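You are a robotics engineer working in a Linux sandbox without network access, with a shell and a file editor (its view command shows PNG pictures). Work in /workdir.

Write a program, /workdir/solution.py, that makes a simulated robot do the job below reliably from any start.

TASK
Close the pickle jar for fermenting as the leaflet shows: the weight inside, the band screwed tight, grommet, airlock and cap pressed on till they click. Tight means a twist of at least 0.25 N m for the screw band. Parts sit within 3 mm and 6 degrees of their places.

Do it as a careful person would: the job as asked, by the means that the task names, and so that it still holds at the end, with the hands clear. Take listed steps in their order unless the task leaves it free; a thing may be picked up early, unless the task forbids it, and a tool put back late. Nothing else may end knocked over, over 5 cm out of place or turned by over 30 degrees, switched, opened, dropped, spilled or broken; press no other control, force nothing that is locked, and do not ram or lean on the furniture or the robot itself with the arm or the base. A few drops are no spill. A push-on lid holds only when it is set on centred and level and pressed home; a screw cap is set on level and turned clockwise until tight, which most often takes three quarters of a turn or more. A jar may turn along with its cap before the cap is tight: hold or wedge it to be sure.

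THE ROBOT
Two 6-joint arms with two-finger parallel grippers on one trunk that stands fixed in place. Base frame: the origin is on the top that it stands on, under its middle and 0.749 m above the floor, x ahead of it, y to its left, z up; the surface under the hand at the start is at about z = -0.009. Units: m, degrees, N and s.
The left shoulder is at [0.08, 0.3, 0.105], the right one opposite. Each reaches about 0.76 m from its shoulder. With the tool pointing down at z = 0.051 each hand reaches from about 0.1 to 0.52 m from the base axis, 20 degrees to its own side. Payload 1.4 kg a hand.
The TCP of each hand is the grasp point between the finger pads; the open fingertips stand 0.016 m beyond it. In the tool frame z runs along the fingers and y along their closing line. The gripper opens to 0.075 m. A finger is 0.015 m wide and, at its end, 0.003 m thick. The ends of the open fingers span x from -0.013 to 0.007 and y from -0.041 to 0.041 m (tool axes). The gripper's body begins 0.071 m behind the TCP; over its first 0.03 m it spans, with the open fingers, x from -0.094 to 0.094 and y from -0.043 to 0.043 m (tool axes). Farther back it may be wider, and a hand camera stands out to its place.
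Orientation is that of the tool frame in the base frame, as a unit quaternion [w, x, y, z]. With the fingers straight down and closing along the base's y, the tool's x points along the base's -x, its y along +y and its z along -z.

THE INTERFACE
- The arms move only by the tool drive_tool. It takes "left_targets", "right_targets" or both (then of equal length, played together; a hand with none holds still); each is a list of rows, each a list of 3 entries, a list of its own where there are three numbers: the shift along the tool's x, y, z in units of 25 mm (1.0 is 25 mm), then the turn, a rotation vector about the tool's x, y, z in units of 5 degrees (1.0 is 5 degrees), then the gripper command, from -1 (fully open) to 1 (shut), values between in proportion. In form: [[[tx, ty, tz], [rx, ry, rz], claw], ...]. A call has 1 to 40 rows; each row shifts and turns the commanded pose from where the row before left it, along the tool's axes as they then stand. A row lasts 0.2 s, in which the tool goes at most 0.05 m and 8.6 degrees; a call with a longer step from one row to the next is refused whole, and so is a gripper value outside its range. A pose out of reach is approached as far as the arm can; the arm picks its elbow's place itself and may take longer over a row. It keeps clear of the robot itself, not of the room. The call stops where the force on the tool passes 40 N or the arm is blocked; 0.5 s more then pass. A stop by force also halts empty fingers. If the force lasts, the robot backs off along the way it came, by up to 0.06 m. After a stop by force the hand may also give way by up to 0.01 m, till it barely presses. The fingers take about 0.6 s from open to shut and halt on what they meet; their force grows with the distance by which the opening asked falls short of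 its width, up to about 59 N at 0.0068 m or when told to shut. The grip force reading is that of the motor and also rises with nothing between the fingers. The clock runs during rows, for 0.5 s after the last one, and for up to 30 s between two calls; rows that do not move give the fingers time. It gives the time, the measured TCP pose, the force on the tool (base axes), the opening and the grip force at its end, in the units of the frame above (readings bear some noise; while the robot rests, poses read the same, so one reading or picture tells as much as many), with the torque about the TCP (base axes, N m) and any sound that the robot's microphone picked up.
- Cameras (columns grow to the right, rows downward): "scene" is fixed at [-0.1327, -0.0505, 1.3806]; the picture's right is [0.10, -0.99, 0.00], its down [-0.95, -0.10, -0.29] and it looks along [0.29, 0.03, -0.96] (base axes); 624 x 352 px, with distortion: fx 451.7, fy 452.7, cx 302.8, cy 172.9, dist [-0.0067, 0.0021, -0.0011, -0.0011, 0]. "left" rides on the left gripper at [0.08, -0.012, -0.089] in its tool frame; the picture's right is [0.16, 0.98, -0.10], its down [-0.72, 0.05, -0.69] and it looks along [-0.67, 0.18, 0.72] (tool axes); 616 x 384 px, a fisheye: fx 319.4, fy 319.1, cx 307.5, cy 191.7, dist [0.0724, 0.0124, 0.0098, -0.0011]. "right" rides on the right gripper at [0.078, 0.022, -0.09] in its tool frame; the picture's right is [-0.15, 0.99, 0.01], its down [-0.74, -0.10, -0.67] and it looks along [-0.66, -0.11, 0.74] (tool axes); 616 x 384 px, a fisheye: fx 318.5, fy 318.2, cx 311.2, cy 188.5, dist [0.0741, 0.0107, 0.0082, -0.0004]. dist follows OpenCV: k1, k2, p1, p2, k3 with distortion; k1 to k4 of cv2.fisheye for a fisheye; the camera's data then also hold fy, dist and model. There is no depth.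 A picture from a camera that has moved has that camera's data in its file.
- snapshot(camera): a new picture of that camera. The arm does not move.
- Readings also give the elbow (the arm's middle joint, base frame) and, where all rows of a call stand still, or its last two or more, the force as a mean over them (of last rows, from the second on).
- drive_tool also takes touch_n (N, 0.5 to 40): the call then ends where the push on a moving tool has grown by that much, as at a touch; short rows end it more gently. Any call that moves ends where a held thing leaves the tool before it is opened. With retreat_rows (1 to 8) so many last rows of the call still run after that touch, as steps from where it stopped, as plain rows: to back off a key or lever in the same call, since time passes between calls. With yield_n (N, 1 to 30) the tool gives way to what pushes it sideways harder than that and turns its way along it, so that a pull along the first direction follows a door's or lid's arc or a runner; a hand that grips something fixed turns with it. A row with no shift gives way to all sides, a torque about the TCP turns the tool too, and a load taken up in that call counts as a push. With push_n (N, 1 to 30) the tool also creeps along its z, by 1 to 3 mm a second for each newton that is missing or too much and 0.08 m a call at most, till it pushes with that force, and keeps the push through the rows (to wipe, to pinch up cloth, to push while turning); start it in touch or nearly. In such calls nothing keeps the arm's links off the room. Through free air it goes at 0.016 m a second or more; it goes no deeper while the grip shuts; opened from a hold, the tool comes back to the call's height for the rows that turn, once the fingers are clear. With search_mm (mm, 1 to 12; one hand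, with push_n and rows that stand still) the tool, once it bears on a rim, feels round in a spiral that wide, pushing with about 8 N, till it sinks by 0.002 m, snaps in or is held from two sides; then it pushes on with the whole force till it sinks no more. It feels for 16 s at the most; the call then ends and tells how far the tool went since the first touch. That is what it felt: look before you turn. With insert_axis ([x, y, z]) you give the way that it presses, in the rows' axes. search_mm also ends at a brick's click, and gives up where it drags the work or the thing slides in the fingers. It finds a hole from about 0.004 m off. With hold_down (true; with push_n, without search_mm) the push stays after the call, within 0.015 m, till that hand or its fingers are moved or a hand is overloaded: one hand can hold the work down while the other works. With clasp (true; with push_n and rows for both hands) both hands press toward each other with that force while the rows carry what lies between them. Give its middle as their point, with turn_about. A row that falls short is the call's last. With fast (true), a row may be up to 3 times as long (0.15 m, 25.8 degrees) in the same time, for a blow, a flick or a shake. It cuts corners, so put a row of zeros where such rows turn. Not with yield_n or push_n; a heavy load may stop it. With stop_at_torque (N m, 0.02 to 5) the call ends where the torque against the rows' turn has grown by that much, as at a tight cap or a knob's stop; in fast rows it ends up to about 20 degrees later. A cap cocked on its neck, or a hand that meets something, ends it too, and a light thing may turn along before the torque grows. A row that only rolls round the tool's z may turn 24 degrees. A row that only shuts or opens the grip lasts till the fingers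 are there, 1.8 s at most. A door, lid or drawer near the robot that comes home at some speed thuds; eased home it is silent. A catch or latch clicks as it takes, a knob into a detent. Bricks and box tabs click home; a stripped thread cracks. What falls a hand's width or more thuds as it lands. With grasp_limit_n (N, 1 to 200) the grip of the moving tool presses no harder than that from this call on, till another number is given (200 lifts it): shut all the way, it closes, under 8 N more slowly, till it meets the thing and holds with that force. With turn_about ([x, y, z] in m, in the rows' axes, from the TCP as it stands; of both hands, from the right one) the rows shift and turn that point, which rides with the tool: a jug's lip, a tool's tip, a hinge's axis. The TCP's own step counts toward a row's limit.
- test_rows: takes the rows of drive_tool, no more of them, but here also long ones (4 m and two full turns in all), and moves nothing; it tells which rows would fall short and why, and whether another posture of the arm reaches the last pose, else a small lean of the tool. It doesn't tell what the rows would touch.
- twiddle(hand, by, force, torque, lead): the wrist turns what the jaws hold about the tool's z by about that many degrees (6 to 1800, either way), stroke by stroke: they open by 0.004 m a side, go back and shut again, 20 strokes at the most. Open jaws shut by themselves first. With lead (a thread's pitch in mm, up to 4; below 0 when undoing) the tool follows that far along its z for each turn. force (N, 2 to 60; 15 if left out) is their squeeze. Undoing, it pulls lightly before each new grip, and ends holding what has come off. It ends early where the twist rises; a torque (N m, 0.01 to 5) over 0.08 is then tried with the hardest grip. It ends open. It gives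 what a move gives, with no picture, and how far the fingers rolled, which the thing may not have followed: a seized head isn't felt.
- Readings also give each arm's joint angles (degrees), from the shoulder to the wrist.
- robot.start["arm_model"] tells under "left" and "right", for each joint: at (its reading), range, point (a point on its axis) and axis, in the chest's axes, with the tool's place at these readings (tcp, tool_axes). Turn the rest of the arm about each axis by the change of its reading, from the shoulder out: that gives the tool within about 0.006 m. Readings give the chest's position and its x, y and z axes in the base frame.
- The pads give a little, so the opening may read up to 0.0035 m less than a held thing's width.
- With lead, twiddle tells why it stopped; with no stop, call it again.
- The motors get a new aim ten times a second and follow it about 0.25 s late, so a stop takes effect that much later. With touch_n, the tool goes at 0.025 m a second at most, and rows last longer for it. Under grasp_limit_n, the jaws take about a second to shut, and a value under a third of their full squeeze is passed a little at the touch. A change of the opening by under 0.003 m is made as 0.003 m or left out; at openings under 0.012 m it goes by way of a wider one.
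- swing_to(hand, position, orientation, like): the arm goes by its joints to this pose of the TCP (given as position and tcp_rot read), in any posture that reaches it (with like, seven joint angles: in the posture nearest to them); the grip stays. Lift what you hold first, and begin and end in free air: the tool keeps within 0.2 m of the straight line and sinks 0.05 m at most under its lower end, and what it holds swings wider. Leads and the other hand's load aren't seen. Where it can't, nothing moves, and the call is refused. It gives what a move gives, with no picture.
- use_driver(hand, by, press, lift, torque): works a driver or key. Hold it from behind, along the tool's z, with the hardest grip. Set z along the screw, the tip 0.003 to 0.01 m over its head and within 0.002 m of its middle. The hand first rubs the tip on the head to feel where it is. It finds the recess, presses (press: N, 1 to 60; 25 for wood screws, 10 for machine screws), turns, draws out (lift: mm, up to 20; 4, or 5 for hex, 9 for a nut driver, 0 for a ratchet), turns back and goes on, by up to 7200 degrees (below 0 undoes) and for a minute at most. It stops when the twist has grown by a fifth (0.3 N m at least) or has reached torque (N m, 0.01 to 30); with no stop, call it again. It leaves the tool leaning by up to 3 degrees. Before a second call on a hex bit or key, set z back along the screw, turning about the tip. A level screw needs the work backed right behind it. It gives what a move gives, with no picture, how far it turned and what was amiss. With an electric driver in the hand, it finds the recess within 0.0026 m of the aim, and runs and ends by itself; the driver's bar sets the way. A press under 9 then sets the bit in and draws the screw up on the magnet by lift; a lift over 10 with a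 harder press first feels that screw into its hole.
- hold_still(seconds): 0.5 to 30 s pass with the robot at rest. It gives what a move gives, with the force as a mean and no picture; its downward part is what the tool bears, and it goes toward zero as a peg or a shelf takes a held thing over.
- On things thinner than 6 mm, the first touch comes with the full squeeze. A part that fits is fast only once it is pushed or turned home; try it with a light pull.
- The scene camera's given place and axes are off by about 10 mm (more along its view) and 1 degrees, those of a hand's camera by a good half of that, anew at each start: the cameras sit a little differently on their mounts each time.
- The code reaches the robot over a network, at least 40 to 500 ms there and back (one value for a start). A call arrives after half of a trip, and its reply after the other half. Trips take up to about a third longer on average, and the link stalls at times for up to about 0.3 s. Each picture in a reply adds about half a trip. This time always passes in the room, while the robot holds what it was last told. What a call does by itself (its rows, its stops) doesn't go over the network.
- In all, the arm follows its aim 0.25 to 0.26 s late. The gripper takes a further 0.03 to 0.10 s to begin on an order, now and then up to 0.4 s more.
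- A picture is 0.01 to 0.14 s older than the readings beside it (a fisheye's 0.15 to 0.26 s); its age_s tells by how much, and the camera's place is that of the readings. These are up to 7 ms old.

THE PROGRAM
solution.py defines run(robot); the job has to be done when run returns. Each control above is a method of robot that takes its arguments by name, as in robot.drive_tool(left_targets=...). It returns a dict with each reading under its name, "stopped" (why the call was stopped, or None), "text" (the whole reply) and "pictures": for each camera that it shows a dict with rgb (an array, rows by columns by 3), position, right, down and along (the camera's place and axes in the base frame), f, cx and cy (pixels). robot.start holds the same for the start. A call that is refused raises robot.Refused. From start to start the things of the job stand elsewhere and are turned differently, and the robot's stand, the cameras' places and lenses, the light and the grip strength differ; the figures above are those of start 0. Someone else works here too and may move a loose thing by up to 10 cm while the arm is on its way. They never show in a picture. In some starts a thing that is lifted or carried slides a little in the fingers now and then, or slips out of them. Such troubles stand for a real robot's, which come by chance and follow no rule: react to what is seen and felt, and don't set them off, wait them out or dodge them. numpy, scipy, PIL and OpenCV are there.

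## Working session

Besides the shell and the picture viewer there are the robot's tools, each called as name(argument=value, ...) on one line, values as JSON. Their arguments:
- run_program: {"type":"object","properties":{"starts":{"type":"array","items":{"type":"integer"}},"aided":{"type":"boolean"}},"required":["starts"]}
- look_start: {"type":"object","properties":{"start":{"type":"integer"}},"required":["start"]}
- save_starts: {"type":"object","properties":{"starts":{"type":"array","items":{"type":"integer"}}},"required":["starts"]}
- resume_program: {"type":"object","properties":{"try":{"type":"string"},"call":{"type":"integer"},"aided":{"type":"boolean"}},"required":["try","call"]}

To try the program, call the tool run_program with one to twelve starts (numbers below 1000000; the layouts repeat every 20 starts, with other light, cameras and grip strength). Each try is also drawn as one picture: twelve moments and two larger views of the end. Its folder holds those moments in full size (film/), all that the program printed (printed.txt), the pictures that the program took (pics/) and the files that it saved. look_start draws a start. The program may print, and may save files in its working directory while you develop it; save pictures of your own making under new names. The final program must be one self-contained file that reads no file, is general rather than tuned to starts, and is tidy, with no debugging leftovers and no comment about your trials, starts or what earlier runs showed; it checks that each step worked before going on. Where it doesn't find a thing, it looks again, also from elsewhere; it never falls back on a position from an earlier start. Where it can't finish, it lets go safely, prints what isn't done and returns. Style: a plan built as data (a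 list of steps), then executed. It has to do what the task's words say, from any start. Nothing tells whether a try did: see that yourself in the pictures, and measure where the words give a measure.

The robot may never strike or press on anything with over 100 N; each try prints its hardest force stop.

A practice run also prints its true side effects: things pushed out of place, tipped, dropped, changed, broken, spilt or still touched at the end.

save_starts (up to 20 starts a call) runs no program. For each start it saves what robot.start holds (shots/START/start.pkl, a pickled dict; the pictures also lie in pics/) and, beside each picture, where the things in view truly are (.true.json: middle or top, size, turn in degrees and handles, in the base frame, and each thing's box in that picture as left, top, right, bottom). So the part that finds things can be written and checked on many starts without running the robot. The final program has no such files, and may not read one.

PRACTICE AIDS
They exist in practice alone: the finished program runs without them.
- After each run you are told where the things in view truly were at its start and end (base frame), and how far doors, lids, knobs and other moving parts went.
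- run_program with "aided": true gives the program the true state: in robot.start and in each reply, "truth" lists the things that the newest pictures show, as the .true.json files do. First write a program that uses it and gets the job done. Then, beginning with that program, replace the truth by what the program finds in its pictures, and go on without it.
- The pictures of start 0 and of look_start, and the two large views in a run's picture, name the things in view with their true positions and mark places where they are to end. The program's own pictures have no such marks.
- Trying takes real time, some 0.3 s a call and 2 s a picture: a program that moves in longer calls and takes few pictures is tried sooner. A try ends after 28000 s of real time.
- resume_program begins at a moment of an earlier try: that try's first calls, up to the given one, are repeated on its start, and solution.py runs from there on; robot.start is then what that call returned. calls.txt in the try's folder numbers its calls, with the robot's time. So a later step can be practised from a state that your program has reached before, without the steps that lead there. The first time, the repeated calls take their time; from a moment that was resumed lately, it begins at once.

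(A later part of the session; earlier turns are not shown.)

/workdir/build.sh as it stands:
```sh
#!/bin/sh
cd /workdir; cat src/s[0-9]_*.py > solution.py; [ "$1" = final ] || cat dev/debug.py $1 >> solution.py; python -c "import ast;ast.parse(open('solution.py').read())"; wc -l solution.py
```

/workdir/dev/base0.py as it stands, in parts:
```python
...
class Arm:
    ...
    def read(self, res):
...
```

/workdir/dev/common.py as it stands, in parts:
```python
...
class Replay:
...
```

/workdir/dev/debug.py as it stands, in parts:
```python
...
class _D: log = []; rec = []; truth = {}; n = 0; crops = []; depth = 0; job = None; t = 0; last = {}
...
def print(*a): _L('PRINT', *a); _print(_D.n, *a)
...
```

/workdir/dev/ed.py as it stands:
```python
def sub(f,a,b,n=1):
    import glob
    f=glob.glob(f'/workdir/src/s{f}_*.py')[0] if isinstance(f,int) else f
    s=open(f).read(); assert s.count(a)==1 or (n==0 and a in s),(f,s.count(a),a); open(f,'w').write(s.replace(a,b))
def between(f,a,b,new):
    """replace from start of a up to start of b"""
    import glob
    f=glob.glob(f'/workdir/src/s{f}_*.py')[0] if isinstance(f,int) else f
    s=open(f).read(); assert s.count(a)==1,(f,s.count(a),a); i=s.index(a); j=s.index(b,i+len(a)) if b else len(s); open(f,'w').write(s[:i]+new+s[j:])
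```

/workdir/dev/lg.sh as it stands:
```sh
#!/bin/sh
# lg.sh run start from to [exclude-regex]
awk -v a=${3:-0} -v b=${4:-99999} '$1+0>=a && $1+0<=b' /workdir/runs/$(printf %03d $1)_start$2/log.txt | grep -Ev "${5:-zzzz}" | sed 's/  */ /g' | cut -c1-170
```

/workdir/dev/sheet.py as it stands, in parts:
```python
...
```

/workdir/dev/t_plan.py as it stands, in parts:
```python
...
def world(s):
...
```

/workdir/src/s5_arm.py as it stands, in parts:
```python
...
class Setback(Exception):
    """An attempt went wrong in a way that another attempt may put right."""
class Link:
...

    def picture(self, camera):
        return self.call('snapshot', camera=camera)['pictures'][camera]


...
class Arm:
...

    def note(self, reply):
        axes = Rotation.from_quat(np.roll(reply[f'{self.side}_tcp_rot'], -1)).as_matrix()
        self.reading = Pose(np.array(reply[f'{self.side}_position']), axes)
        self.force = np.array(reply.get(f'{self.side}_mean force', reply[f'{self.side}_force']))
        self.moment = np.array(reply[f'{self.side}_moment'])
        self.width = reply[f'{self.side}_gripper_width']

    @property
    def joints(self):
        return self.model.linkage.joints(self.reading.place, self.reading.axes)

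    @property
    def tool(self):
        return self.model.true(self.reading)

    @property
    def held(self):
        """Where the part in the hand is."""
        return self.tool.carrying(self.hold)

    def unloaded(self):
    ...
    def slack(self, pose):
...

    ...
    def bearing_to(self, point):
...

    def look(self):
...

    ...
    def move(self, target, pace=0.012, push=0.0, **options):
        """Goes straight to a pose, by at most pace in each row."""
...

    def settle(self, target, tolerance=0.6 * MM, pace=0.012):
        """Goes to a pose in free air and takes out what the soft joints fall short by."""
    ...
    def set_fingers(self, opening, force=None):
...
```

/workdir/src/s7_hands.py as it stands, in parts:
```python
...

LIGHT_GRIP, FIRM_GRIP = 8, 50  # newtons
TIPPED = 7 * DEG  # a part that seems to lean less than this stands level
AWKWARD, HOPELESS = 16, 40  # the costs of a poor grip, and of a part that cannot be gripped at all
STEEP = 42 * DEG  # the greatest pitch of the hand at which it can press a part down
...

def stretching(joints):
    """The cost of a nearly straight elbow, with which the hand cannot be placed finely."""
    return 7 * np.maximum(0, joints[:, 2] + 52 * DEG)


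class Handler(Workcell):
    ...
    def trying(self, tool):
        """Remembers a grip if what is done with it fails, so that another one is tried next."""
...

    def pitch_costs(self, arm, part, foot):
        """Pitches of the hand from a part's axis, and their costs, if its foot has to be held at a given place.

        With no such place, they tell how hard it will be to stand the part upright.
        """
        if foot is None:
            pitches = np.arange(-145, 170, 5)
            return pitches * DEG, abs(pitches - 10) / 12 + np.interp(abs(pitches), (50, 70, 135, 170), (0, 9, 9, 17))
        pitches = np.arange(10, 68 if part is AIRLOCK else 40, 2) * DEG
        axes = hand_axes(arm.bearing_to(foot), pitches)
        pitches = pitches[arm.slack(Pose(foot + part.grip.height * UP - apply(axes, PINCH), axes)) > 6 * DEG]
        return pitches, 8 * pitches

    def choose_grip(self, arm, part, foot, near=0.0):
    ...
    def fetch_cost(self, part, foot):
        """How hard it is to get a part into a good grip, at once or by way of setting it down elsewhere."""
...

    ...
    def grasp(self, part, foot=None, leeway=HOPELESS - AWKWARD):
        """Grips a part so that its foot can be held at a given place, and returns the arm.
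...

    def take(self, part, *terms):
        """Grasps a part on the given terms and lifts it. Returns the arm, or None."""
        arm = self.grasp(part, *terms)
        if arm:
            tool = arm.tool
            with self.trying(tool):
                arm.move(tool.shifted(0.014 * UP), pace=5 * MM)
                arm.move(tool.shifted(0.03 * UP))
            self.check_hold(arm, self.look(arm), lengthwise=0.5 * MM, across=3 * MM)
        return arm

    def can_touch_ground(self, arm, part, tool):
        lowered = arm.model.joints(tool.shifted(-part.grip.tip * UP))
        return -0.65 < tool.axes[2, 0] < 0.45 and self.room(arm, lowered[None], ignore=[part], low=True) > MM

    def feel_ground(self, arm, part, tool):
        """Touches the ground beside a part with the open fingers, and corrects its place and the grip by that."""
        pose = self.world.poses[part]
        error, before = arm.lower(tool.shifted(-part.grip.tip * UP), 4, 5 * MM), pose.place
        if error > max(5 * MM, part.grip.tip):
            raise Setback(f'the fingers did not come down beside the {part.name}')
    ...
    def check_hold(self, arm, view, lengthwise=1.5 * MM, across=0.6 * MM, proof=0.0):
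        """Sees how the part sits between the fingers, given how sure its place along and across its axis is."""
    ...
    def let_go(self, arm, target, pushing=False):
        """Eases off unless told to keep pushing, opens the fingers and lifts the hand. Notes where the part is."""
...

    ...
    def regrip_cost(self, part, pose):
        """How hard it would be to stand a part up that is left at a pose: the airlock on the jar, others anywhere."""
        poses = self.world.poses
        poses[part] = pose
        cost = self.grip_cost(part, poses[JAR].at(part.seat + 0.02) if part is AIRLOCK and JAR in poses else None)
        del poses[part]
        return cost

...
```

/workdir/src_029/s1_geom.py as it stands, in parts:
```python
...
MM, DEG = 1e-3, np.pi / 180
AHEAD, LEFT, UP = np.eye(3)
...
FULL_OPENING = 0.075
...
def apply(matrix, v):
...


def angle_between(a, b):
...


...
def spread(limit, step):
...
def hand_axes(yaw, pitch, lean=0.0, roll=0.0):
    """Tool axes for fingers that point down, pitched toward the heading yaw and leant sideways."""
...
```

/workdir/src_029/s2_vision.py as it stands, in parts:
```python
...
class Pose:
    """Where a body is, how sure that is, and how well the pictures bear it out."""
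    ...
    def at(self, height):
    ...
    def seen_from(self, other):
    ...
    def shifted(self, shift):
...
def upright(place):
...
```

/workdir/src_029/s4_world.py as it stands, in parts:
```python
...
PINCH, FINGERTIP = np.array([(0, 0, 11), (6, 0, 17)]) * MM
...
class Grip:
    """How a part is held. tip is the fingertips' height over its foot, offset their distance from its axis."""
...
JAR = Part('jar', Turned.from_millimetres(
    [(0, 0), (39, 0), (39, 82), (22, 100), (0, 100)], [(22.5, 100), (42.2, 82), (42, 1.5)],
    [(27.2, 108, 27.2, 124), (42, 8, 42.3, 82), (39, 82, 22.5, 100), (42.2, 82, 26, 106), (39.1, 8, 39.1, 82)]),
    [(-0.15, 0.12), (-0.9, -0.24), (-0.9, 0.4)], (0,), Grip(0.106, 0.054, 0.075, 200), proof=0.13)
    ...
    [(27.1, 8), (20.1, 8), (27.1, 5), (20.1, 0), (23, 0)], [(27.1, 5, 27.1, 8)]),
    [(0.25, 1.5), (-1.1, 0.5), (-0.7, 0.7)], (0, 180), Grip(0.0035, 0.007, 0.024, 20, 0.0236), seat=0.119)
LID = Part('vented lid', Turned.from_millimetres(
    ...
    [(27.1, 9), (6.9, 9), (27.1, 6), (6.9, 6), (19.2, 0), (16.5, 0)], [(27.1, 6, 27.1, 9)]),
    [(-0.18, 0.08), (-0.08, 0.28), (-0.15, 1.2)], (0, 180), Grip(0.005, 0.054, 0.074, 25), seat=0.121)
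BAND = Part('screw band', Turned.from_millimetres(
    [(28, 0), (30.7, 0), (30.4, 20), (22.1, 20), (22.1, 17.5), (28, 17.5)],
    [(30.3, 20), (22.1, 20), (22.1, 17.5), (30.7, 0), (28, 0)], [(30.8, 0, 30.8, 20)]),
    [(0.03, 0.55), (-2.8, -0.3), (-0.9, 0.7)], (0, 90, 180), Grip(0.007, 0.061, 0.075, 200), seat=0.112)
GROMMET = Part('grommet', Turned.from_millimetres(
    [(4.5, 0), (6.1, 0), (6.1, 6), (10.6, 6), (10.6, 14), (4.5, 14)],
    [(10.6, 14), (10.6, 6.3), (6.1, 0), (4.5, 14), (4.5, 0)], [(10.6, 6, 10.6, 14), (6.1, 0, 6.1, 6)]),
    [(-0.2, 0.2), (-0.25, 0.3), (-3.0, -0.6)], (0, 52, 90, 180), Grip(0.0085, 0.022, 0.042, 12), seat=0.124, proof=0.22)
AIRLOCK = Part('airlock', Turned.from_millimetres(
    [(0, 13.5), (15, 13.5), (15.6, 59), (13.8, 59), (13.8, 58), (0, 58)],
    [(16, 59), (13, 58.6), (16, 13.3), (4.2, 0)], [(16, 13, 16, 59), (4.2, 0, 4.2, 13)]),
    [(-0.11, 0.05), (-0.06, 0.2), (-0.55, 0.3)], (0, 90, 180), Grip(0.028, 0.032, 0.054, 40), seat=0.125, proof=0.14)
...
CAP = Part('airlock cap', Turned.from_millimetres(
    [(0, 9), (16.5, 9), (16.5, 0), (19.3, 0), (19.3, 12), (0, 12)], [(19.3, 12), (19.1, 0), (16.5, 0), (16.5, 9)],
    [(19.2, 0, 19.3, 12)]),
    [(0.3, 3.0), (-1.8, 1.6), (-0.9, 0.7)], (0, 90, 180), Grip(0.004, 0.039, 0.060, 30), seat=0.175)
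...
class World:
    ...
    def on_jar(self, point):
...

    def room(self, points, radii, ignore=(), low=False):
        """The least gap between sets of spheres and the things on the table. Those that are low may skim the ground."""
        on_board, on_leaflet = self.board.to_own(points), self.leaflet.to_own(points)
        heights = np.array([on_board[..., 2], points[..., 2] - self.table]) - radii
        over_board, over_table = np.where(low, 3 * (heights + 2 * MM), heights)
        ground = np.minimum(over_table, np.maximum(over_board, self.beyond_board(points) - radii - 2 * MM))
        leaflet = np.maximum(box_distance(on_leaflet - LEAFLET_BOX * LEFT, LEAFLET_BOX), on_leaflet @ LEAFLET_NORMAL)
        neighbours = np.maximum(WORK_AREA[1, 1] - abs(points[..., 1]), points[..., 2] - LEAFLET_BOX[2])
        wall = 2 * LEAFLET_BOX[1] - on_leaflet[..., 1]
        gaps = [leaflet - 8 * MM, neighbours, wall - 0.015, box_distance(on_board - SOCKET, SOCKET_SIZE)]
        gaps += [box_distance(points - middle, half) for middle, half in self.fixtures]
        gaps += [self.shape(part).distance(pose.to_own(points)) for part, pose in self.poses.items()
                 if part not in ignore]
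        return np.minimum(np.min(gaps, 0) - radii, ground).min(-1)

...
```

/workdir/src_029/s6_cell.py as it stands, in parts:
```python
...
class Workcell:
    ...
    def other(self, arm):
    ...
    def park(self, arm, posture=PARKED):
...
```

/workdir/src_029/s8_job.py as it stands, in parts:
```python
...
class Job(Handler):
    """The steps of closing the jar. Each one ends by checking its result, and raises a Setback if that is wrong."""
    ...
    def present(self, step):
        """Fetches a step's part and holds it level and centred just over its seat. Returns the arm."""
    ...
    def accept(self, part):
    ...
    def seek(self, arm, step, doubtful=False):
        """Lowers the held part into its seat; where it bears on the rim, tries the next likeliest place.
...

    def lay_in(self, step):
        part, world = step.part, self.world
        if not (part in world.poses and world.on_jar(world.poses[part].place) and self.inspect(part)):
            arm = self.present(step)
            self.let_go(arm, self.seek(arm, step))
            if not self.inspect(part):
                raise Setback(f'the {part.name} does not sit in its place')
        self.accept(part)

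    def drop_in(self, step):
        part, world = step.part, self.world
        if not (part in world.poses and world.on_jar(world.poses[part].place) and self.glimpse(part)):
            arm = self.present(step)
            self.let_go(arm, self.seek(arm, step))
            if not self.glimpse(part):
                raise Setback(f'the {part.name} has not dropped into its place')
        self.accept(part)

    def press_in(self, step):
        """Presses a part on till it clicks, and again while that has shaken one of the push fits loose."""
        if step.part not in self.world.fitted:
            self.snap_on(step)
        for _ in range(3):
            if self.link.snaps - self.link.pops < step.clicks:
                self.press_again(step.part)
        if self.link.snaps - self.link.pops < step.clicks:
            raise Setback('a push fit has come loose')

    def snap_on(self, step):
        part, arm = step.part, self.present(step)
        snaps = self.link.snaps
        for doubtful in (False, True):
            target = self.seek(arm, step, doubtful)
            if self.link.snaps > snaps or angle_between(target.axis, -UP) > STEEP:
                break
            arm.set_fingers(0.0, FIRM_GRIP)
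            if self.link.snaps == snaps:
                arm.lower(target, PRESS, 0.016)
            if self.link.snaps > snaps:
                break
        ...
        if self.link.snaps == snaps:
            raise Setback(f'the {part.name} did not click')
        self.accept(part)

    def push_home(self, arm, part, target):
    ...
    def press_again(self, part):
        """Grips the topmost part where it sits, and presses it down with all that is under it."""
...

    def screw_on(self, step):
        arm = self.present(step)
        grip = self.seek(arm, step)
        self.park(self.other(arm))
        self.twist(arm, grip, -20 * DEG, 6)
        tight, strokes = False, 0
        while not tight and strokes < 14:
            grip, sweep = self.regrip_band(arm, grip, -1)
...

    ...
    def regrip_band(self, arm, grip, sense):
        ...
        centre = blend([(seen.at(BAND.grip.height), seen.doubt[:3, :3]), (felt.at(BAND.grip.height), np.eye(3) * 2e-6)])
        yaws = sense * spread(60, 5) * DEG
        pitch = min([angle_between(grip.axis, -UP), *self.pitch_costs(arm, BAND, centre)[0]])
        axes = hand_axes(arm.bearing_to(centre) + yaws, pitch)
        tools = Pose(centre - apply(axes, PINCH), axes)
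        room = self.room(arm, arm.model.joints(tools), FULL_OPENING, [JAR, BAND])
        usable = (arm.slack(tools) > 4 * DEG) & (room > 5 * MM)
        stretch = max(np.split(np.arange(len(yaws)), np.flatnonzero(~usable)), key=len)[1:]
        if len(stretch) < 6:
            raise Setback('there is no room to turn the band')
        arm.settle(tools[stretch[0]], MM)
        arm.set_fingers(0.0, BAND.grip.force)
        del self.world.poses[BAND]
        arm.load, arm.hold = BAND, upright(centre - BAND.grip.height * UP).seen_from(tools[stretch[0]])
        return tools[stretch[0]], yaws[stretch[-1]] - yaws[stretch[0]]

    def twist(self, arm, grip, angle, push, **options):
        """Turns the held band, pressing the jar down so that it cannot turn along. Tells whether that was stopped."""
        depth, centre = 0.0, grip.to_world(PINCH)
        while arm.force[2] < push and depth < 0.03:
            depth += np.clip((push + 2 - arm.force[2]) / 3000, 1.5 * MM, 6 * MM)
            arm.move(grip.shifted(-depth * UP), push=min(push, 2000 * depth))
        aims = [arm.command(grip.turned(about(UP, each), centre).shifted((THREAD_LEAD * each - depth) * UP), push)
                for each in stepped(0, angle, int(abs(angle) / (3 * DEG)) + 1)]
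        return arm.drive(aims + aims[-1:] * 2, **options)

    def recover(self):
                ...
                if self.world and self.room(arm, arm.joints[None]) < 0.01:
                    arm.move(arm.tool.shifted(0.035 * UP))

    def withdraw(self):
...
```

```bash
cd /workdir/dev && cat > e.py <<'EOF'
from ed import *
sub(4,'''    def room(self, points, radii, ignore=(), low=False):''','''    def lies_on_jar(self, part):
        return part in self.poses and self.on_jar(self.poses[part].place)

    def room(self, points, radii, ignore=(), low=False):''')
sub(4,'Grip(0.0035, 0.007, 0.024, 20, 0.0236)','Grip(0.0035, 0.007, 0.024, 14, 0.0236)')
sub(4,'Grip(0.005, 0.054, 0.074, 25)','Grip(0.005, 0.054, 0.074, 16)')
sub(5,'''    def picture(self, camera):''','''    @property
    def clicks(self):
        """How many push fits are home."""
        return self.snaps - self.pops

    def picture(self, camera):''')
sub(7,'''LIGHT_GRIP, FIRM_GRIP = 8, 50  # newtons
''','''LIGHT_GRIP, FIRM_GRIP = 8, 50  # newtons
HEAVY = 6  # newtons: less than the jar weighs, and more than any other part seems to
''')
sub(7,'''def stretching(joints):
    """The cost of a nearly straight elbow, with which the hand cannot be placed finely."""
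    return 7 * np.maximum(0, joints[:, 2] + 52 * DEG)''','''def stretching(joints, bend=52 * DEG):
    """The cost of an elbow that is bent by less than an angle, so that the hand cannot be placed finely."""
    return 7 * np.maximum(0, joints[:, 2] + bend)''')
sub(7,'''        pitches = pitches[arm.slack(Pose(foot + part.grip.height * UP - apply(axes, PINCH), axes)) > 6 * DEG]
        return pitches, 8 * pitches
''','''        joints = arm.model.joints(Pose(foot + part.grip.height * UP - apply(axes, PINCH), axes))
        usable = arm.model.slack(joints) > 6 * DEG
        return pitches[usable], (8 * pitches + stretching(joints, 36 * DEG))[usable]
''')
between(7,'''    def take(self, part, *terms):''','''    def can_touch_ground''','''    def take(self, part, *terms):
        """Grasps a part on the given terms and lifts it. Returns the arm, or None."""
        arm = self.grasp(part, *terms)
        if arm:
            with self.trying(arm.tool):
                self.lift(arm)
            self.check_hold(arm, self.look(arm), lengthwise=0.5 * MM, across=3 * MM)
        return arm

    def lift(self, arm):
        """Raises a hand clear of what is under it. A part that brings the jar along is put back and let go."""
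        tool, part = arm.tool, arm.load
        arm.move(tool.shifted(0.014 * UP), pace=5 * MM)
        if part and arm.force[2] < -HEAVY and self.world.on_jar(arm.held.place):
            arm.move(tool, pace=3 * MM)
            self.let_go(arm, tool)
            raise Setback(f'the {part.name} is fast on the jar')
        arm.move(tool.shifted(0.032 * UP))

''')
sub(8,'''        poses = self.world.poses
        loose = step.part in poses and not self.world.on_jar(poses[step.part].place)
        return loose and self.fetch_cost(step.part, poses[JAR].at(step.clearance)) >= HOPELESS
''','''        loose = step.part in self.world.poses and not self.world.lies_on_jar(step.part)
        return loose and self.fetch_cost(step.part, self.world.poses[JAR].at(step.clearance)) >= HOPELESS
''')
between(8,'''    def lay_in(self, step):''','''    def snap_on(self, step):''','''    def lay_in(self, step):
        self.put_in(step, self.inspect)

    def drop_in(self, step):
        self.put_in(step, self.glimpse)

    def put_in(self, step, in_place):
        part = step.part
        if not (self.world.lies_on_jar(part) and in_place(part)):
            arm = self.present(step)
            self.let_go(arm, self.seek(arm, step))
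            if not in_place(part):
                raise Setback(f'the {part.name} is not in its place')
        self.accept(part)

    def press_in(self, step):
        """Presses a part on till it clicks, and again while that has shaken one of the push fits loose."""
        part = step.part
        if part not in self.world.fitted:
            if not (self.world.lies_on_jar(part) and self.link.clicks >= step.clicks):
                self.snap_on(step)
            self.accept(part)
        for _ in range(3):
            if self.link.clicks < step.clicks:
                self.press_again(part)
        if self.link.clicks < step.clicks:
            raise Setback('a push fit has come loose')

''')
sub(8,'''            raise Setback(f'the {part.name} did not click')
        self.accept(part)
''','''            raise Setback(f'the {part.name} did not click')
''')
sub(8,'''    def screw_on(self, step):
        arm = self.present(step)
        grip = self.seek(arm, step)
        self.park(self.other(arm))
        self.twist(arm, grip, -20 * DEG, 6)
        tight, strokes = False, 0
''','''    def start_thread(self, step):
        """Sets the band level on the jar's thread, or grips it where it already sits so. Returns the arm and grip."""
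        jar = self.world.poses.get(JAR)
        arm = self.world.lies_on_jar(BAND) and self.grasp(BAND, jar.at(step.clearance))
        if arm:
            rise = (arm.held.place - jar.at(BAND.seat))[2]
            if rise < (step.entry + step.release) / 2 and angle_between(arm.held.axis, UP) < 4 * DEG:
                return arm, arm.tool
            self.lift(arm)
        arm = self.present(step)
        grip = self.seek(arm, step)
        self.park(self.other(arm))
        self.twist(arm, grip, -20 * DEG, 6)
        return arm, grip

    def screw_on(self, step):
        """Turns the band till it is tight. If it is then not down and level, turns it back off the thread."""
        arm, grip = self.start_thread(step)
        tight, strokes = False, 0
''')
between(8,'''        yaws = sense * spread(60, 5) * DEG
        pitch = min(''','''    def twist(self''','''        pitch = min([angle_between(grip.axis, -UP), *self.pitch_costs(arm, BAND, centre)[0]])
        strokes = [self.stroke(arm, centre, pitch + more * DEG, sense) for more in (0, 3, 6, 10)]
        grip, sweep = max(strokes, key=lambda stroke: min(abs(stroke[1]), 72 * DEG))
        if abs(sweep) < 22 * DEG:
            raise Setback('there is no room to turn the band')
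        arm.settle(grip, MM)
        arm.set_fingers(0.0, BAND.grip.force)
        del self.world.poses[BAND]
        arm.load, arm.hold = BAND, upright(centre - BAND.grip.height * UP).seen_from(grip)
        return grip, sweep

    def stroke(self, arm, centre, pitch, sense):
        """The first pose and the angle of the longest turn that a pitched hand can make about a point."""
        yaws = sense * spread(60, 5) * DEG
        axes = hand_axes(arm.bearing_to(centre) + yaws, pitch)
        tools = Pose(centre - apply(axes, PINCH), axes)
        room = self.room(arm, arm.model.joints(tools), FULL_OPENING, [JAR, BAND])
        usable = (arm.slack(tools) > 4 * DEG) & (room > 5 * MM)
        stretch = max(np.split(np.arange(len(yaws)), np.flatnonzero(~usable)), key=len)
        first = stretch[:2][-1]
        return tools[first], yaws[stretch[-1]] - yaws[first]

''')
sub(8,'''                    arm.move(arm.tool.shifted(0.035 * UP))
''','''                    self.lift(arm)
''')
EOF
python e.py && ./lg.sh 31 224 170 190 'head pan|sight ' | cut -c1-160; cat inject.py
```

```text
 170 r n3 (239 25 165) e(-0.3 0.3 0.6) F(-0 -0 1) Mz0.01 w51.9 me(0.2 0.7 14.4) t0.2 T(2 0 15) t0
 171 hold vented lid (-0.1 0.2 0.3) ax(-9.6 -0.1)
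 171 SEAT vented lid own mid(1.0 1.0 15.5) t0.2 T(2 0 15) t0
 172 SEAT vented lid side mid(-0.3 2.4 15.6) t0.2 T(2 0 15) t0
 172 PRESENTED vented lid r p10 me(0.8 0.7 15.1) T(2 0 15) t0
 173 r n3 (238 24 157) e(-1.3 -1.0 -1.4) F(3 4 2) Mz0.06 w51.9 me(-0.9 -0.8 7.4) t0.5 T(1 -2 7) t1
 174 r n3 (238 25 159) e(-1.2 -0.4 -1.4) F(0 -1 -1) Mz0.00 w51.9 me(-0.1 0.4 8.7) t0.1 T(1 0 8) t0
 175 r n3 (238 24 159) e(-1.3 -0.8 -1.5) F(3 5 2) Mz-0.02 w51.9 me(-0.1 -0.3 8.8) t0.0 T(1 -1 8) t0
 175 lower (5, 0.001)
 176 r n3 (238 24 157) e(-1.2 -1.0 -1.3) F(3 4 2) Mz0.00 w51.9 me(0.0 -0.5 6.8) t0.0 T(1 -1 7) t0
 177 r n3 (239 24 155) e(-0.9 -0.9 -1.3) F(3 4 2) Mz0.00 w51.9 me(0.2 -0.0 4.8) t0.0 T(1 0 5) t0
 178 r n3 (239 24 153) e(-0.7 -1.1 -1.2) F(3 4 2) Mz-0.03 w51.9 me(0.3 -0.3 2.9) t0.2 T(1 -1 3) t0
 179 r n3 (239 24 151) e(-0.4 -1.2 -1.2) F(3 5 3) Mz-0.01 w51.9 me(0.4 -0.2 1.0) t0.0 T(1 -1 1) t0
 180 r n3 (239 24 150) e(-0.5 -1.5 0.2) F(3 4 5) Mz0.01 w51.9 me(0.2 -0.2 0.4) t0.2 T(1 -1 1) t0
 181 r n3 (238 24 150) e(-0.9 -1.5 1.9) F(3 4 7) Mz0.01 w51.9 me(-0.2 -0.0 0.1) t0.2 T(1 -1 1) t0
 181 LOWERED -0.9 T(1 -1 1) t0
 182 hold vented lid (-0.2 0.3 -0.1) ax(-9.6 -0.0)
 182 let_go
 183 ! drive_tool {'stopped': 'stopped in row 3 (right hand): the force on the tool passed its limit at 84 N (the readings are from after the stop); the command
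 183 r n3 (235 21 153) e(0.0 0.0 0.0) F(2 -3 9) Mz-0.01 w52.8 me(-3.7 -3.8 2.9) t0.5 T(-1 1 5) t4
 184 r n3 (237 22 151) e(-1.5 -2.3 -1.5) F(-3 -6 -2) Mz0.03 w52.8 me(-2.0 -2.6 0.4) t1.1 T(1 2 3) t3
 185 r n2 (240 27 149) e(1.3 2.8 -3.3) F(2 2 1) Mz0.02 w62.9 T(1 2 1) t0
 186 r n5 (240 30 165) e(1.8 5.5 -1.6) F(-1 -1 -1) Mz0.04 w62.9 T(1 2 1) t0
 187 r n5 (239 24 192) e(2.9 4.5 -3.9) F(0 -1 -2) Mz-0.01 w62.9 T(1 2 1) t0
 187 inspect
 189 r n4 (224 8 197) e(0.3 0.4 -1.2) F(2 3 2) Mz0.01 w74.8 T(1 2 1) t0
 189 watch right True q(62 79 -61 2 -1 -1) d0.19
 190 like 0.44

_LAY = {0: [0.297, 0.159, 0.44, 0.055], 1: [0.296, 0.099, 0.36, -0.094], 2: [0.35, 0.045, 0.458, -0.111], 3: [0.212, 0.128, 0.29, -0.267], 4: [0.153, 0.052, 0.293, -0.198], 5: [0.339, 0.068, 0.407, -0.167], 6: [0.4, 0.05, 0.287, -0.151], 7: [0.394, 0.193, 0.372, -0.123], 8: [0.3, -0.174, 0.42, -0.111], 9: [0.172, 0.171, 0.392, -0.267], 10: [0.229, 0.039, 0.281, -0.202], 11: [0.226, -0.187, 0.357, -0.069], 12: [0.293, -0.085, 0.455, -0.13], 13: [0.285, 0.157, 0.391, -0.01], 14: [0.28, 0.072, 0.419, -0.194], 15: [0.268, -0.153, 0.3, -0.313], 16: [0.388, 0.034, 0.431, -0.222], 17: [0.286, -0.033, 0.409, -0.261], 18: [0.446, 0.125, 0.356, -0.172], 19: [0.193, -0.049, 0.274, -0.167]}
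_MAXCALLS = 1500
_WHAT = {1: (CAP, AIRLOCK), 8: (LID, AIRLOCK), 14: (RING, AIRLOCK), 18: (CAP, RING), 19: (LID, FLOAT), 17: (LID, AIRLOCK), 3: (RING, LID)}
def _mess(job, step):
    sig = _D.truth['pickle jar']['centre'][:2] + _D.truth['airlock cap']['centre'][:2]
    if not hasattr(_D, 'todo'): _D.todo = list(_WHAT.get(min(_LAY, key=lambda k: norm(np.array(_LAY[k]) - sig)), ()))
    while _D.todo:
        part = _D.part = _D.todo.pop()
        pitches = np.arange(-60, 60, 5) * DEG
        job.pitch_costs = lambda *a: (pitches, 10 * abs(pitches + 50 * DEG))
        try: arm = job.take(part)
        finally: del job.pitch_costs
        if arm:
            arm.hold = arm.hold.turned(about(LEFT, np.pi), arm.hold.at(part.shape.middle))
            spots = [s for s in job.free_spots(part, [arm], 30) if job.world.beyond_board(s) > 0.03]
            job.set_down(arm, spots[0] if part is AIRLOCK and spots and _D.todo != [RING] else None)
            del job.world.poses[part]
            job.park(arm); job.look(); print('MESSED', part.name, _rel(part))
            job.find(part)
PLAN.insert(1, Step('mess', _mess))
```

```bash
cd /workdir/dev && cat > t34.py <<'EOF'
exec(open('common.py').read())
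for d in sorted(glob.glob('/workdir/runs/031_start*'))+sorted(glob.glob('/workdir/runs/028_start*')):
    R=Replay(d); L=[l for l in R.looks if l['caller']=='regrip_band']
    if not L: continue
    R.at(L[0]); J=R.job; W=J.world; arm={a.side:a for a in J.arms}[L[0]['side']]
    c=W.poses[BAND].at(BAND.grip.height); p=min([angle_between(arm.tool.axis,-UP),*J.pitch_costs(arm,BAND,c)[0]])
    print(R.name,len(L),'pitch %.0f'%(p/DEG),[round(J.stroke(arm,c,p+m*DEG,-1)[1]/DEG) for m in(0,3,6,10,14)])
EOF
python t34.py
```

```text
031:201 6 pitch 10 [-115, -115, -115, -115, -115]
031:212 6 pitch 12 [-115, -115, -115, -115, -115]
031:213 9 pitch 22 [-80, -100, -110, -115, -115]
031:214 6 pitch 10 [-115, -115, -115, -115, -115]
031:215 6 pitch 10 [-115, -115, -115, -115, -115]
031:216 8 pitch 8 [0, -60, -100, -115, -115]
031:217 6 pitch 12 [-115, -115, -115, -115, -115]
031:218 1 pitch 13 [0, -55, -90, -110, -115]
031:219 6 pitch 10 [-115, -115, -115, -115, -115]
031:224 6 pitch 6 [-115, -115, -115, -115, -115]
031:227 6 pitch 10 [-115, -115, -115, -115, -115]
031:244 6 pitch 10 [-115, -115, -115, -115, -115]
028:120 6 pitch 10 [-115, -115, -115, -115, -115]
028:121 6 pitch 10 [-115, -115, -115, -115, -115]
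028:123 6 pitch 9 [-115, -115, -115, -115, -115]
028:125 6 pitch 12 [-115, -115, -115, -115, -115]
028:127 6 pitch 10 [-115, -115, -115, -115, -115]
028:128 6 pitch 10 [-115, -115, -115, -115, -115]
028:130 6 pitch 9 [-115, -115, -115, -115, -115]
028:131 6 pitch 7 [-115, -115, -115, -115, -115]
028:134 6 pitch 14 [-105, -115, -115, -115, -115]
028:137 6 pitch 13 [-100, -115, -115, -115, -115]
028:138 7 pitch 18 [-85, -105, -110, -115, -115]
028:139 6 pitch 9 [-115, -115, -115, -115, -115]
```

```bash
cd /workdir/dev && cat > e.py <<'EOF'
from ed import *
sub(8,'min(abs(stroke[1]), 72 * DEG))','min(abs(stroke[1]), 98 * DEG))')
EOF
python e.py && cat > inj3.py <<'EOF'

_MAXCALLS = 1400
class _F: tw = 0; done = set()
def _once(key):
    if key in _F.done: return
    _F.done.add(key); raise Setback(f'INJECTED {key}')
def _pick(): return int(round(_D.rec[0][2]['left_position'][2] * 1e4)) % 3
_twist, _let_go, _stroke = Job.twist, Job.let_go, Job.stroke
def _tw(self, *a, **k):
    r = _twist(self, *a, **k); _F.tw += 1
    if _F.tw == 4 + _pick(): _once('held band')
    return r
def _st(self, *a):
    if _F.tw == 1 + _pick(): _once('regrip')
    return _stroke(self, *a)
def _lg(self, arm, *a, **k):
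    part, fits = arm.load, [GROMMET, AIRLOCK, CAP]
    clicked = part in fits and self.link.clicks > fits.index(part)
    if clicked and fits.index(part) == _pick(): _once('held ' + part.name)
    _let_go(self, arm, *a, **k)
    if clicked and fits.index(part) == (_pick() + 1) % 3: _once('free ' + part.name)
Job.twist, Job.let_go, Job.stroke = _tw, _lg, _st
EOF
cd .. && ./build.sh dev/inj3.py && awk 'length>120' src/*.py; python /tmp/unused.py 2>&1 | tail -3
```

```text
2344 solution.py
arg _sight tilt
arg edges view
undefined []
```

run_program(starts=[218,216,213,268,261,262,263,269], aided=true)

```text
start 218: the program ran to its end; ended at 1162 s after 573 calls; force stops 0; side effects: none; picture: runs/032_start218/film.png
truly, at the start (base frame, m): pickle jar middle [0.446, 0.125, 0.075], turned -87.0 degrees; glass weight middle [0.275, 0.292, 0.024], turned -139.0 degrees; sealing ring middle [0.281, 0.023, 0.017], turned 162.0 degrees; vented lid middle [0.385, 0.015, 0.017], turned 160.0 degrees; airlock float middle [0.439, 0.05, 0.028], turned 122.0 degrees; screw band middle [0.363, 0.288, 0.023], turned 97.0 degrees; grommet middle [0.272, 0.09, 0.02], turned -118.0 degrees; airlock middle [0.384, -0.061, 0.046], turned -93.0 degrees; airlock cap middle [0.356, -0.172, 0.019], turned -7.0 degrees; pickling leaflet middle [0.588, -0.209, 0.131], turned -96.0 degrees; pickling board middle [0.34, 0.061, 0.014], turned -93.0 degrees
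truly, at the end (base frame, m): pickle jar middle [0.243, -0.093, 0.075], turned -139.0 degrees; glass weight middle [0.245, -0.093, 0.122], turned 133.0 degrees; vented lid middle [0.244, -0.093, 0.138], turned 138.0 degrees; screw band middle [0.243, -0.093, 0.136], turned 160.0 degrees; grommet middle [0.244, -0.093, 0.144], turned -127.0 degrees; airlock middle [0.244, -0.093, 0.168], turned -100.0 degrees; airlock cap middle [0.244, -0.093, 0.194], turned 111.0 degrees; vinegar cruet middle [0.122, -0.735, 0.07], turned -97.0 degrees; cruet stand middle [0.229, -0.809, 0.013], turned -97.0 degrees
241 Setback: the band is not where it was.
298 Setback: INJECTED regrip.
336 Setback: INJECTED held band.
431 Setback: INJECTED free grommet.
566 Setback: INJECTED held airlock cap.
573 The jar is closed.

start 216: the program ran to its end; ended at 1905 s after 1318 calls; force stops 1, the hardest at 40 N; side effects: none; picture: runs/032_start216/film.png
truly, at the start (base frame, m): pickle jar middle [0.388, 0.034, 0.07], turned -152.0 degrees; glass weight middle [0.218, -0.044, 0.019], turned -93.0 degrees; sealing ring middle [0.19, 0.22, 0.012], turned -41.0 degrees; vented lid middle [0.4, 0.151, 0.012], turned 84.0 degrees; airlock float middle [0.278, 0.106, 0.023], turned 92.0 degrees; screw band middle [0.305, 0.305, 0.014], turned -94.0 degrees; grommet middle [0.259, -0.177, 0.015], turned -66.0 degrees; airlock middle [0.408, -0.055, 0.041], turned -79.0 degrees; airlock cap middle [0.431, -0.222, -0.001], turned -17.0 degrees; pickling board middle [0.336, 0.053, 0.009], turned -79.0 degrees; pickling leaflet middle [0.639, -0.077, 0.126], turned -79.0 degrees
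truly, at the end (base frame, m): pickle jar middle [0.253, 0.046, 0.07], turned -170.0 degrees; screw band middle [0.253, 0.046, 0.131], turned 11.0 degrees; airlock middle [0.248, 0.05, 0.156], turned -111.0 degrees; airlock cap middle [0.264, 0.029, 0.16], turned 37.0 degrees; vinegar cruet middle [0.373, -0.756, 0.065], turned -43.0 degrees; rack upright middle [0.192, 0.84, 0.065], turned -79.0 degrees
261 Setback: INJECTED regrip.
302 Setback: INJECTED held band.
399 Setback: INJECTED free grommet.
570 Setback: INJECTED held airlock cap.
693 Setback: the airlock cap did not click.
879 Setback: the airlock cap did not click.
1003 Setback: the airlock cap did not click.
1162 Setback: the airlock cap did not click.
1286 Setback: the airlock cap did not click.
1291 Setback: the airlock cap is not where it was.
1318 Setback: the airlock cap is nowhere to be seen.
1318 Not done: press the cap on the airlock

start 213: the program ran to its end; ended at 2121 s after 1273 calls; force stops 4, the hardest at 196 N; side effects: pickle cap on the floor; picture: runs/032_start213/film.png
truly, at the start (base frame, m): pickle jar middle [0.285, 0.157, 0.069], turned -104.0 degrees; glass weight middle [0.2, 0.036, 0.019], turned -171.0 degrees; sealing ring middle [0.368, 0.146, 0.011], turned -179.0 degrees; vented lid middle [0.147, 0.208, 0.012], turned -129.0 degrees; airlock float middle [0.2, -0.115, 0.007], turned 45.0 degrees; screw band middle [0.314, 0.378, 0.017], turned 154.0 degrees; grommet middle [0.38, 0.284, 0.014], turned 178.0 degrees; airlock middle [0.333, 0.045, 0.041], turned -90.0 degrees; airlock cap middle [0.391, -0.01, 0.013], turned 144.0 degrees; pickling board middle [0.282, 0.165, 0.008], turned -90.0 degrees; pickling leaflet middle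 [0.565, -0.044, 0.125], turned -88.0 degrees; vinegar cruet middle [0.208, -0.631, 0.064], turned -87.0 degrees; cruet stand middle [0.326, -0.684, 0.007], turned -87.0 degrees
truly, at the end (base frame, m): pickle jar middle [0.414, -0.209, 0.033], turned 121.0 degrees; glass weight middle [0.459, -0.181, 0.028], turned 141.0 degrees; sealing ring middle [0.466, -0.178, 0.03], turned 138.0 degrees; vented lid middle [0.469, -0.177, 0.03], turned -61.0 degrees; screw band middle [0.467, -0.178, 0.031], turned 119.0 degrees; airlock middle [0.672, -1.544, 0.008], turned 125.0 degrees; vinegar cruet middle [0.208, -0.631, 0.064], turned -87.0 degrees; cruet stand middle [0.326, -0.684, 0.007], turned -87.0 degrees; pickling board middle [0.283, 0.166, 0.008], turned -90.0 degrees
228 Setback: the vented lid slipped out of the fingers.
382 Setback: INJECTED regrip.
424 Setback: INJECTED held band.
508 Setback: the grommet has tipped in the fingers.
597 Setback: INJECTED free grommet.
741 Setback: INJECTED held airlock cap.
859 Setback: the airlock cap did not click.
983 Setback: the airlock cap did not click.
1090 Setback: the airlock cap did not click.
1212 Setback: the airlock cap did not click.
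1216 Setback: the airlock cap is not where it was.
1243 Setback: the airlock cap is nowhere to be seen.
1273 Setback: the airlock cap is nowhere to be seen.
1273 Not done: press the cap on the airlock

start 268: the program ran to its end; ended at 944 s after 558 calls; force stops 0; side effects: none; picture: runs/032_start268/film.png
truly, at the start (base frame, m): pickle jar middle [0.3, -0.174, 0.07], turned -52.0 degrees; glass weight middle [0.466, 0.162, 0.02], turned -67.0 degrees; sealing ring middle [0.358, 0.24, 0.012], turned 13.0 degrees; vented lid middle [0.411, 0.002, 0.013], turned -54.0 degrees; airlock float middle [0.304, -0.085, 0.023], turned -92.0 degrees; screw band middle [0.262, 0.01, 0.018], turned 33.0 degrees; grommet middle [0.28, 0.064, 0.015], turned -178.0 degrees; airlock middle [0.418, -0.059, 0.042], turned -59.0 degrees; airlock cap middle [0.42, -0.111, 0.014], turned 171.0 degrees; pickling board middle [0.347, 0.05, 0.009], turned -80.0 degrees; pickling leaflet middle [0.638, -0.091, 0.126], turned -81.0 degrees; vinegar cruet middle [0.342, -0.693, 0.065], turned -30.0 degrees
truly, at the end (base frame, m): pickle jar middle [0.239, 0.189, 0.07], turned -16.0 degrees; glass weight middle [0.238, 0.191, 0.118], turned -67.0 degrees; vented lid middle [0.239, 0.188, 0.134], turned -30.0 degrees; screw band middle [0.239, 0.189, 0.131], turned -160.0 degrees; grommet middle [0.239, 0.188, 0.139], turned -159.0 degrees; airlock middle [0.239, 0.188, 0.163], turned -47.0 degrees; airlock cap middle [0.239, 0.188, 0.19], turned -163.0 degrees; vinegar cruet middle [0.342, -0.693, 0.065], turned -30.0 degrees
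271 Setback: INJECTED regrip.
308 Setback: INJECTED held band.
398 Setback: INJECTED free grommet.
550 Setback: INJECTED held airlock cap.
558 The jar is closed.

start 261: the program ran to its end; ended at 925 s after 526 calls; force stops 0; side effects: none; picture: runs/032_start261/film.png
truly, at the start (base frame, m): pickle jar middle [0.296, 0.099, 0.07], turned 83.0 degrees; glass weight middle [0.449, 0.319, 0.02], turned -75.0 degrees; sealing ring middle [0.273, 0.254, 0.012], turned 104.0 degrees; vented lid middle [0.386, 0.144, 0.013], turned -142.0 degrees; airlock float middle [0.245, -0.146, 0.008], turned 49.0 degrees; screw band middle [0.251, 0.348, 0.018], turned -170.0 degrees; grommet middle [0.183, -0.078, 0.015], turned 115.0 degrees; airlock middle [0.373, 0.004, 0.042], turned -93.0 degrees; airlock cap middle [0.36, -0.094, 0.014], turned 46.0 degrees; pickling board middle [0.328, 0.127, 0.009], turned -93.0 degrees; pickling leaflet middle [0.584, -0.095, 0.126], turned -93.0 degrees
truly, at the end (base frame, m): pickle jar middle [0.231, 0.071, 0.07], turned 64.0 degrees; vented lid middle [0.231, 0.07, 0.134], turned -175.0 degrees; airlock float middle [0.232, 0.072, 0.172], turned 77.0 degrees; screw band middle [0.231, 0.071, 0.131], turned -82.0 degrees; grommet middle [0.231, 0.07, 0.139], turned 143.0 degrees; airlock middle [0.231, 0.07, 0.163], turned -85.0 degrees; airlock cap middle [0.231, 0.07, 0.19], turned 80.0 degrees; vinegar cruet middle [0.124, -0.688, 0.065], turned -131.0 degrees; cruet stand middle [0.268, -0.736, 0.008], turned -141.0 degrees
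242 Setback: INJECTED regrip.
280 Setback: INJECTED held band.
413 Setback: INJECTED held airlock.
525 Setback: INJECTED free airlock cap.
526 The jar is closed.

start 262: the program ran to its end; ended at 1141 s after 627 calls; force stops 0; side effects: none; picture: runs/032_start262/film.png
truly, at the start (base frame, m): pickle jar middle [0.35, 0.045, 0.072], turned 6.0 degrees; glass weight middle [0.412, 0.244, 0.021], turned 5.0 degrees; sealing ring middle [0.275, 0.289, 0.014], turned 98.0 degrees; vented lid middle [0.394, 0.34, -0.001], turned 57.0 degrees; airlock float middle [0.323, -0.047, 0.025], turned 68.0 degrees; screw band middle [0.512, 0.127, 0.017], turned 115.0 degrees; grommet middle [0.304, -0.195, 0.002], turned -116.0 degrees; airlock middle [0.402, -0.065, 0.043], turned -94.0 degrees; airlock cap middle [0.458, -0.111, 0.016], turned 108.0 degrees; pickling leaflet middle [0.615, -0.16, 0.127], turned -94.0 degrees; pickling board middle [0.36, 0.058, 0.011], turned -94.0 degrees; vinegar cruet middle [0.201, -0.684, 0.067], turned -114.0 degrees
truly, at the end (base frame, m): pickle jar middle [0.258, 0.061, 0.072], turned -11.0 degrees; glass weight middle [0.259, 0.059, 0.119], turned -42.0 degrees; vented lid middle [0.258, 0.061, 0.135], turned -49.0 degrees; screw band middle [0.258, 0.061, 0.133], turned -92.0 degrees; grommet middle [0.258, 0.061, 0.141], turned -55.0 degrees; airlock middle [0.258, 0.061, 0.164], turned -70.0 degrees; airlock cap middle [0.258, 0.061, 0.191], turned 148.0 degrees; vinegar cruet middle [0.201, -0.684, 0.067], turned -114.0 degrees; cruet stand middle [0.292, -0.774, 0.01], turned -94.0 degrees
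253 Setback: INJECTED regrip.
292 Setback: INJECTED held band.
344 Setback: the fingers did not close on the grommet.
457 Setback: INJECTED free grommet.
619 Setback: INJECTED held airlock cap.
627 The jar is closed.

start 263: the program ran to its end; ended at 1008 s after 585 calls; force stops 0; side effects: none; picture: runs/032_start263/film.png
truly, at the start (base frame, m): pickle jar middle [0.212, 0.128, 0.073], turned -126.0 degrees; glass weight middle [0.439, 0.057, 0.022], turned 24.0 degrees; sealing ring middle [0.416, 0.121, 0.015], turned 28.0 degrees; vented lid middle [0.31, -0.096, 0.015], turned -83.0 degrees; airlock float middle [0.409, -0.086, 0.026], turned -55.0 degrees; screw band middle [0.35, 0.158, 0.021], turned -111.0 degrees; grommet middle [0.216, -0.019, 0.018], turned -179.0 degrees; airlock middle [0.347, -0.177, 0.044], turned -95.0 degrees; airlock cap middle [0.29, -0.267, 0.017], turned -90.0 degrees; pickling leaflet middle [0.55, -0.255, 0.128], turned -97.0 degrees; pickling board middle [0.309, -0.053, 0.012], turned -95.0 degrees
truly, at the end (base frame, m): pickle jar middle [0.276, 0.032, 0.073], turned -131.0 degrees; glass weight middle [0.276, 0.031, 0.12], turned 2.0 degrees; vented lid middle [0.276, 0.032, 0.136], turned -94.0 degrees; screw band middle [0.276, 0.032, 0.133], turned -9.0 degrees; grommet middle [0.276, 0.032, 0.142], turned -167.0 degrees; airlock middle [0.276, 0.032, 0.165], turned -60.0 degrees; airlock cap middle [0.276, 0.032, 0.192], turned -32.0 degrees; rack upright middle [0.386, 0.753, 0.068], turned -98.0 degrees; pickling leaflet middle [0.55, -0.255, 0.128], turned -97.0 degrees; vinegar cruet middle [0.093, -0.796, 0.068], turned -98.0 degrees; end cap middle [0.333,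 0.775, 0.007], turned -109.0 degrees
240 Setback: INJECTED regrip.
285 Setback: INJECTED held band.
408 Setback: INJECTED held grommet.
470 Setback: INJECTED free airlock.
585 The jar is closed.

start 269: the program ran to its end; ended at 1030 s after 588 calls; force stops 0; side effects: none; picture: runs/032_start269/film.png
truly, at the start (base frame, m): pickle jar middle [0.172, 0.171, 0.073], turned 172.0 degrees; glass weight middle [0.372, -0.01, 0.022], turned -153.0 degrees; sealing ring middle [0.232, -0.158, 0.015], turned 113.0 degrees; vented lid middle [0.193, -0.032, 0.015], turned -134.0 degrees; airlock float middle [0.245, -0.324, 0.011], turned -70.0 degrees; screw band middle [0.326, 0.233, 0.014], turned -114.0 degrees; grommet middle [0.438, 0.072, 0.018], turned 143.0 degrees; airlock middle [0.383, -0.149, 0.044], turned -85.0 degrees; airlock cap middle [0.392, -0.267, 0.017], turned 109.0 degrees; pickling leaflet middle [0.597, -0.243, 0.128], turned -89.0 degrees; pickling board middle [0.323, -0.033, 0.012], turned -85.0 degrees
truly, at the end (base frame, m): pickle jar middle [0.264, 0.08, 0.073], turned 168.0 degrees; glass weight middle [0.264, 0.079, 0.12], turned 165.0 degrees; vented lid middle [0.264, 0.08, 0.136], turned -101.0 degrees; airlock float middle [0.263, 0.078, 0.175], turned -87.0 degrees; screw band middle [0.264, 0.08, 0.134], turned 19.0 degrees; grommet middle [0.264, 0.08, 0.142], turned 125.0 degrees; airlock middle [0.264, 0.08, 0.165], turned -46.0 degrees; airlock cap middle [0.264, 0.08, 0.192], turned 163.0 degrees; vinegar cruet middle [0.245, -0.801, 0.068], turned -104.0 degrees
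236 Setback: INJECTED regrip.
278 Setback: INJECTED held band.
443 Setback: INJECTED held airlock.
587 Setback: INJECTED free airlock cap.
588 The jar is closed.
```

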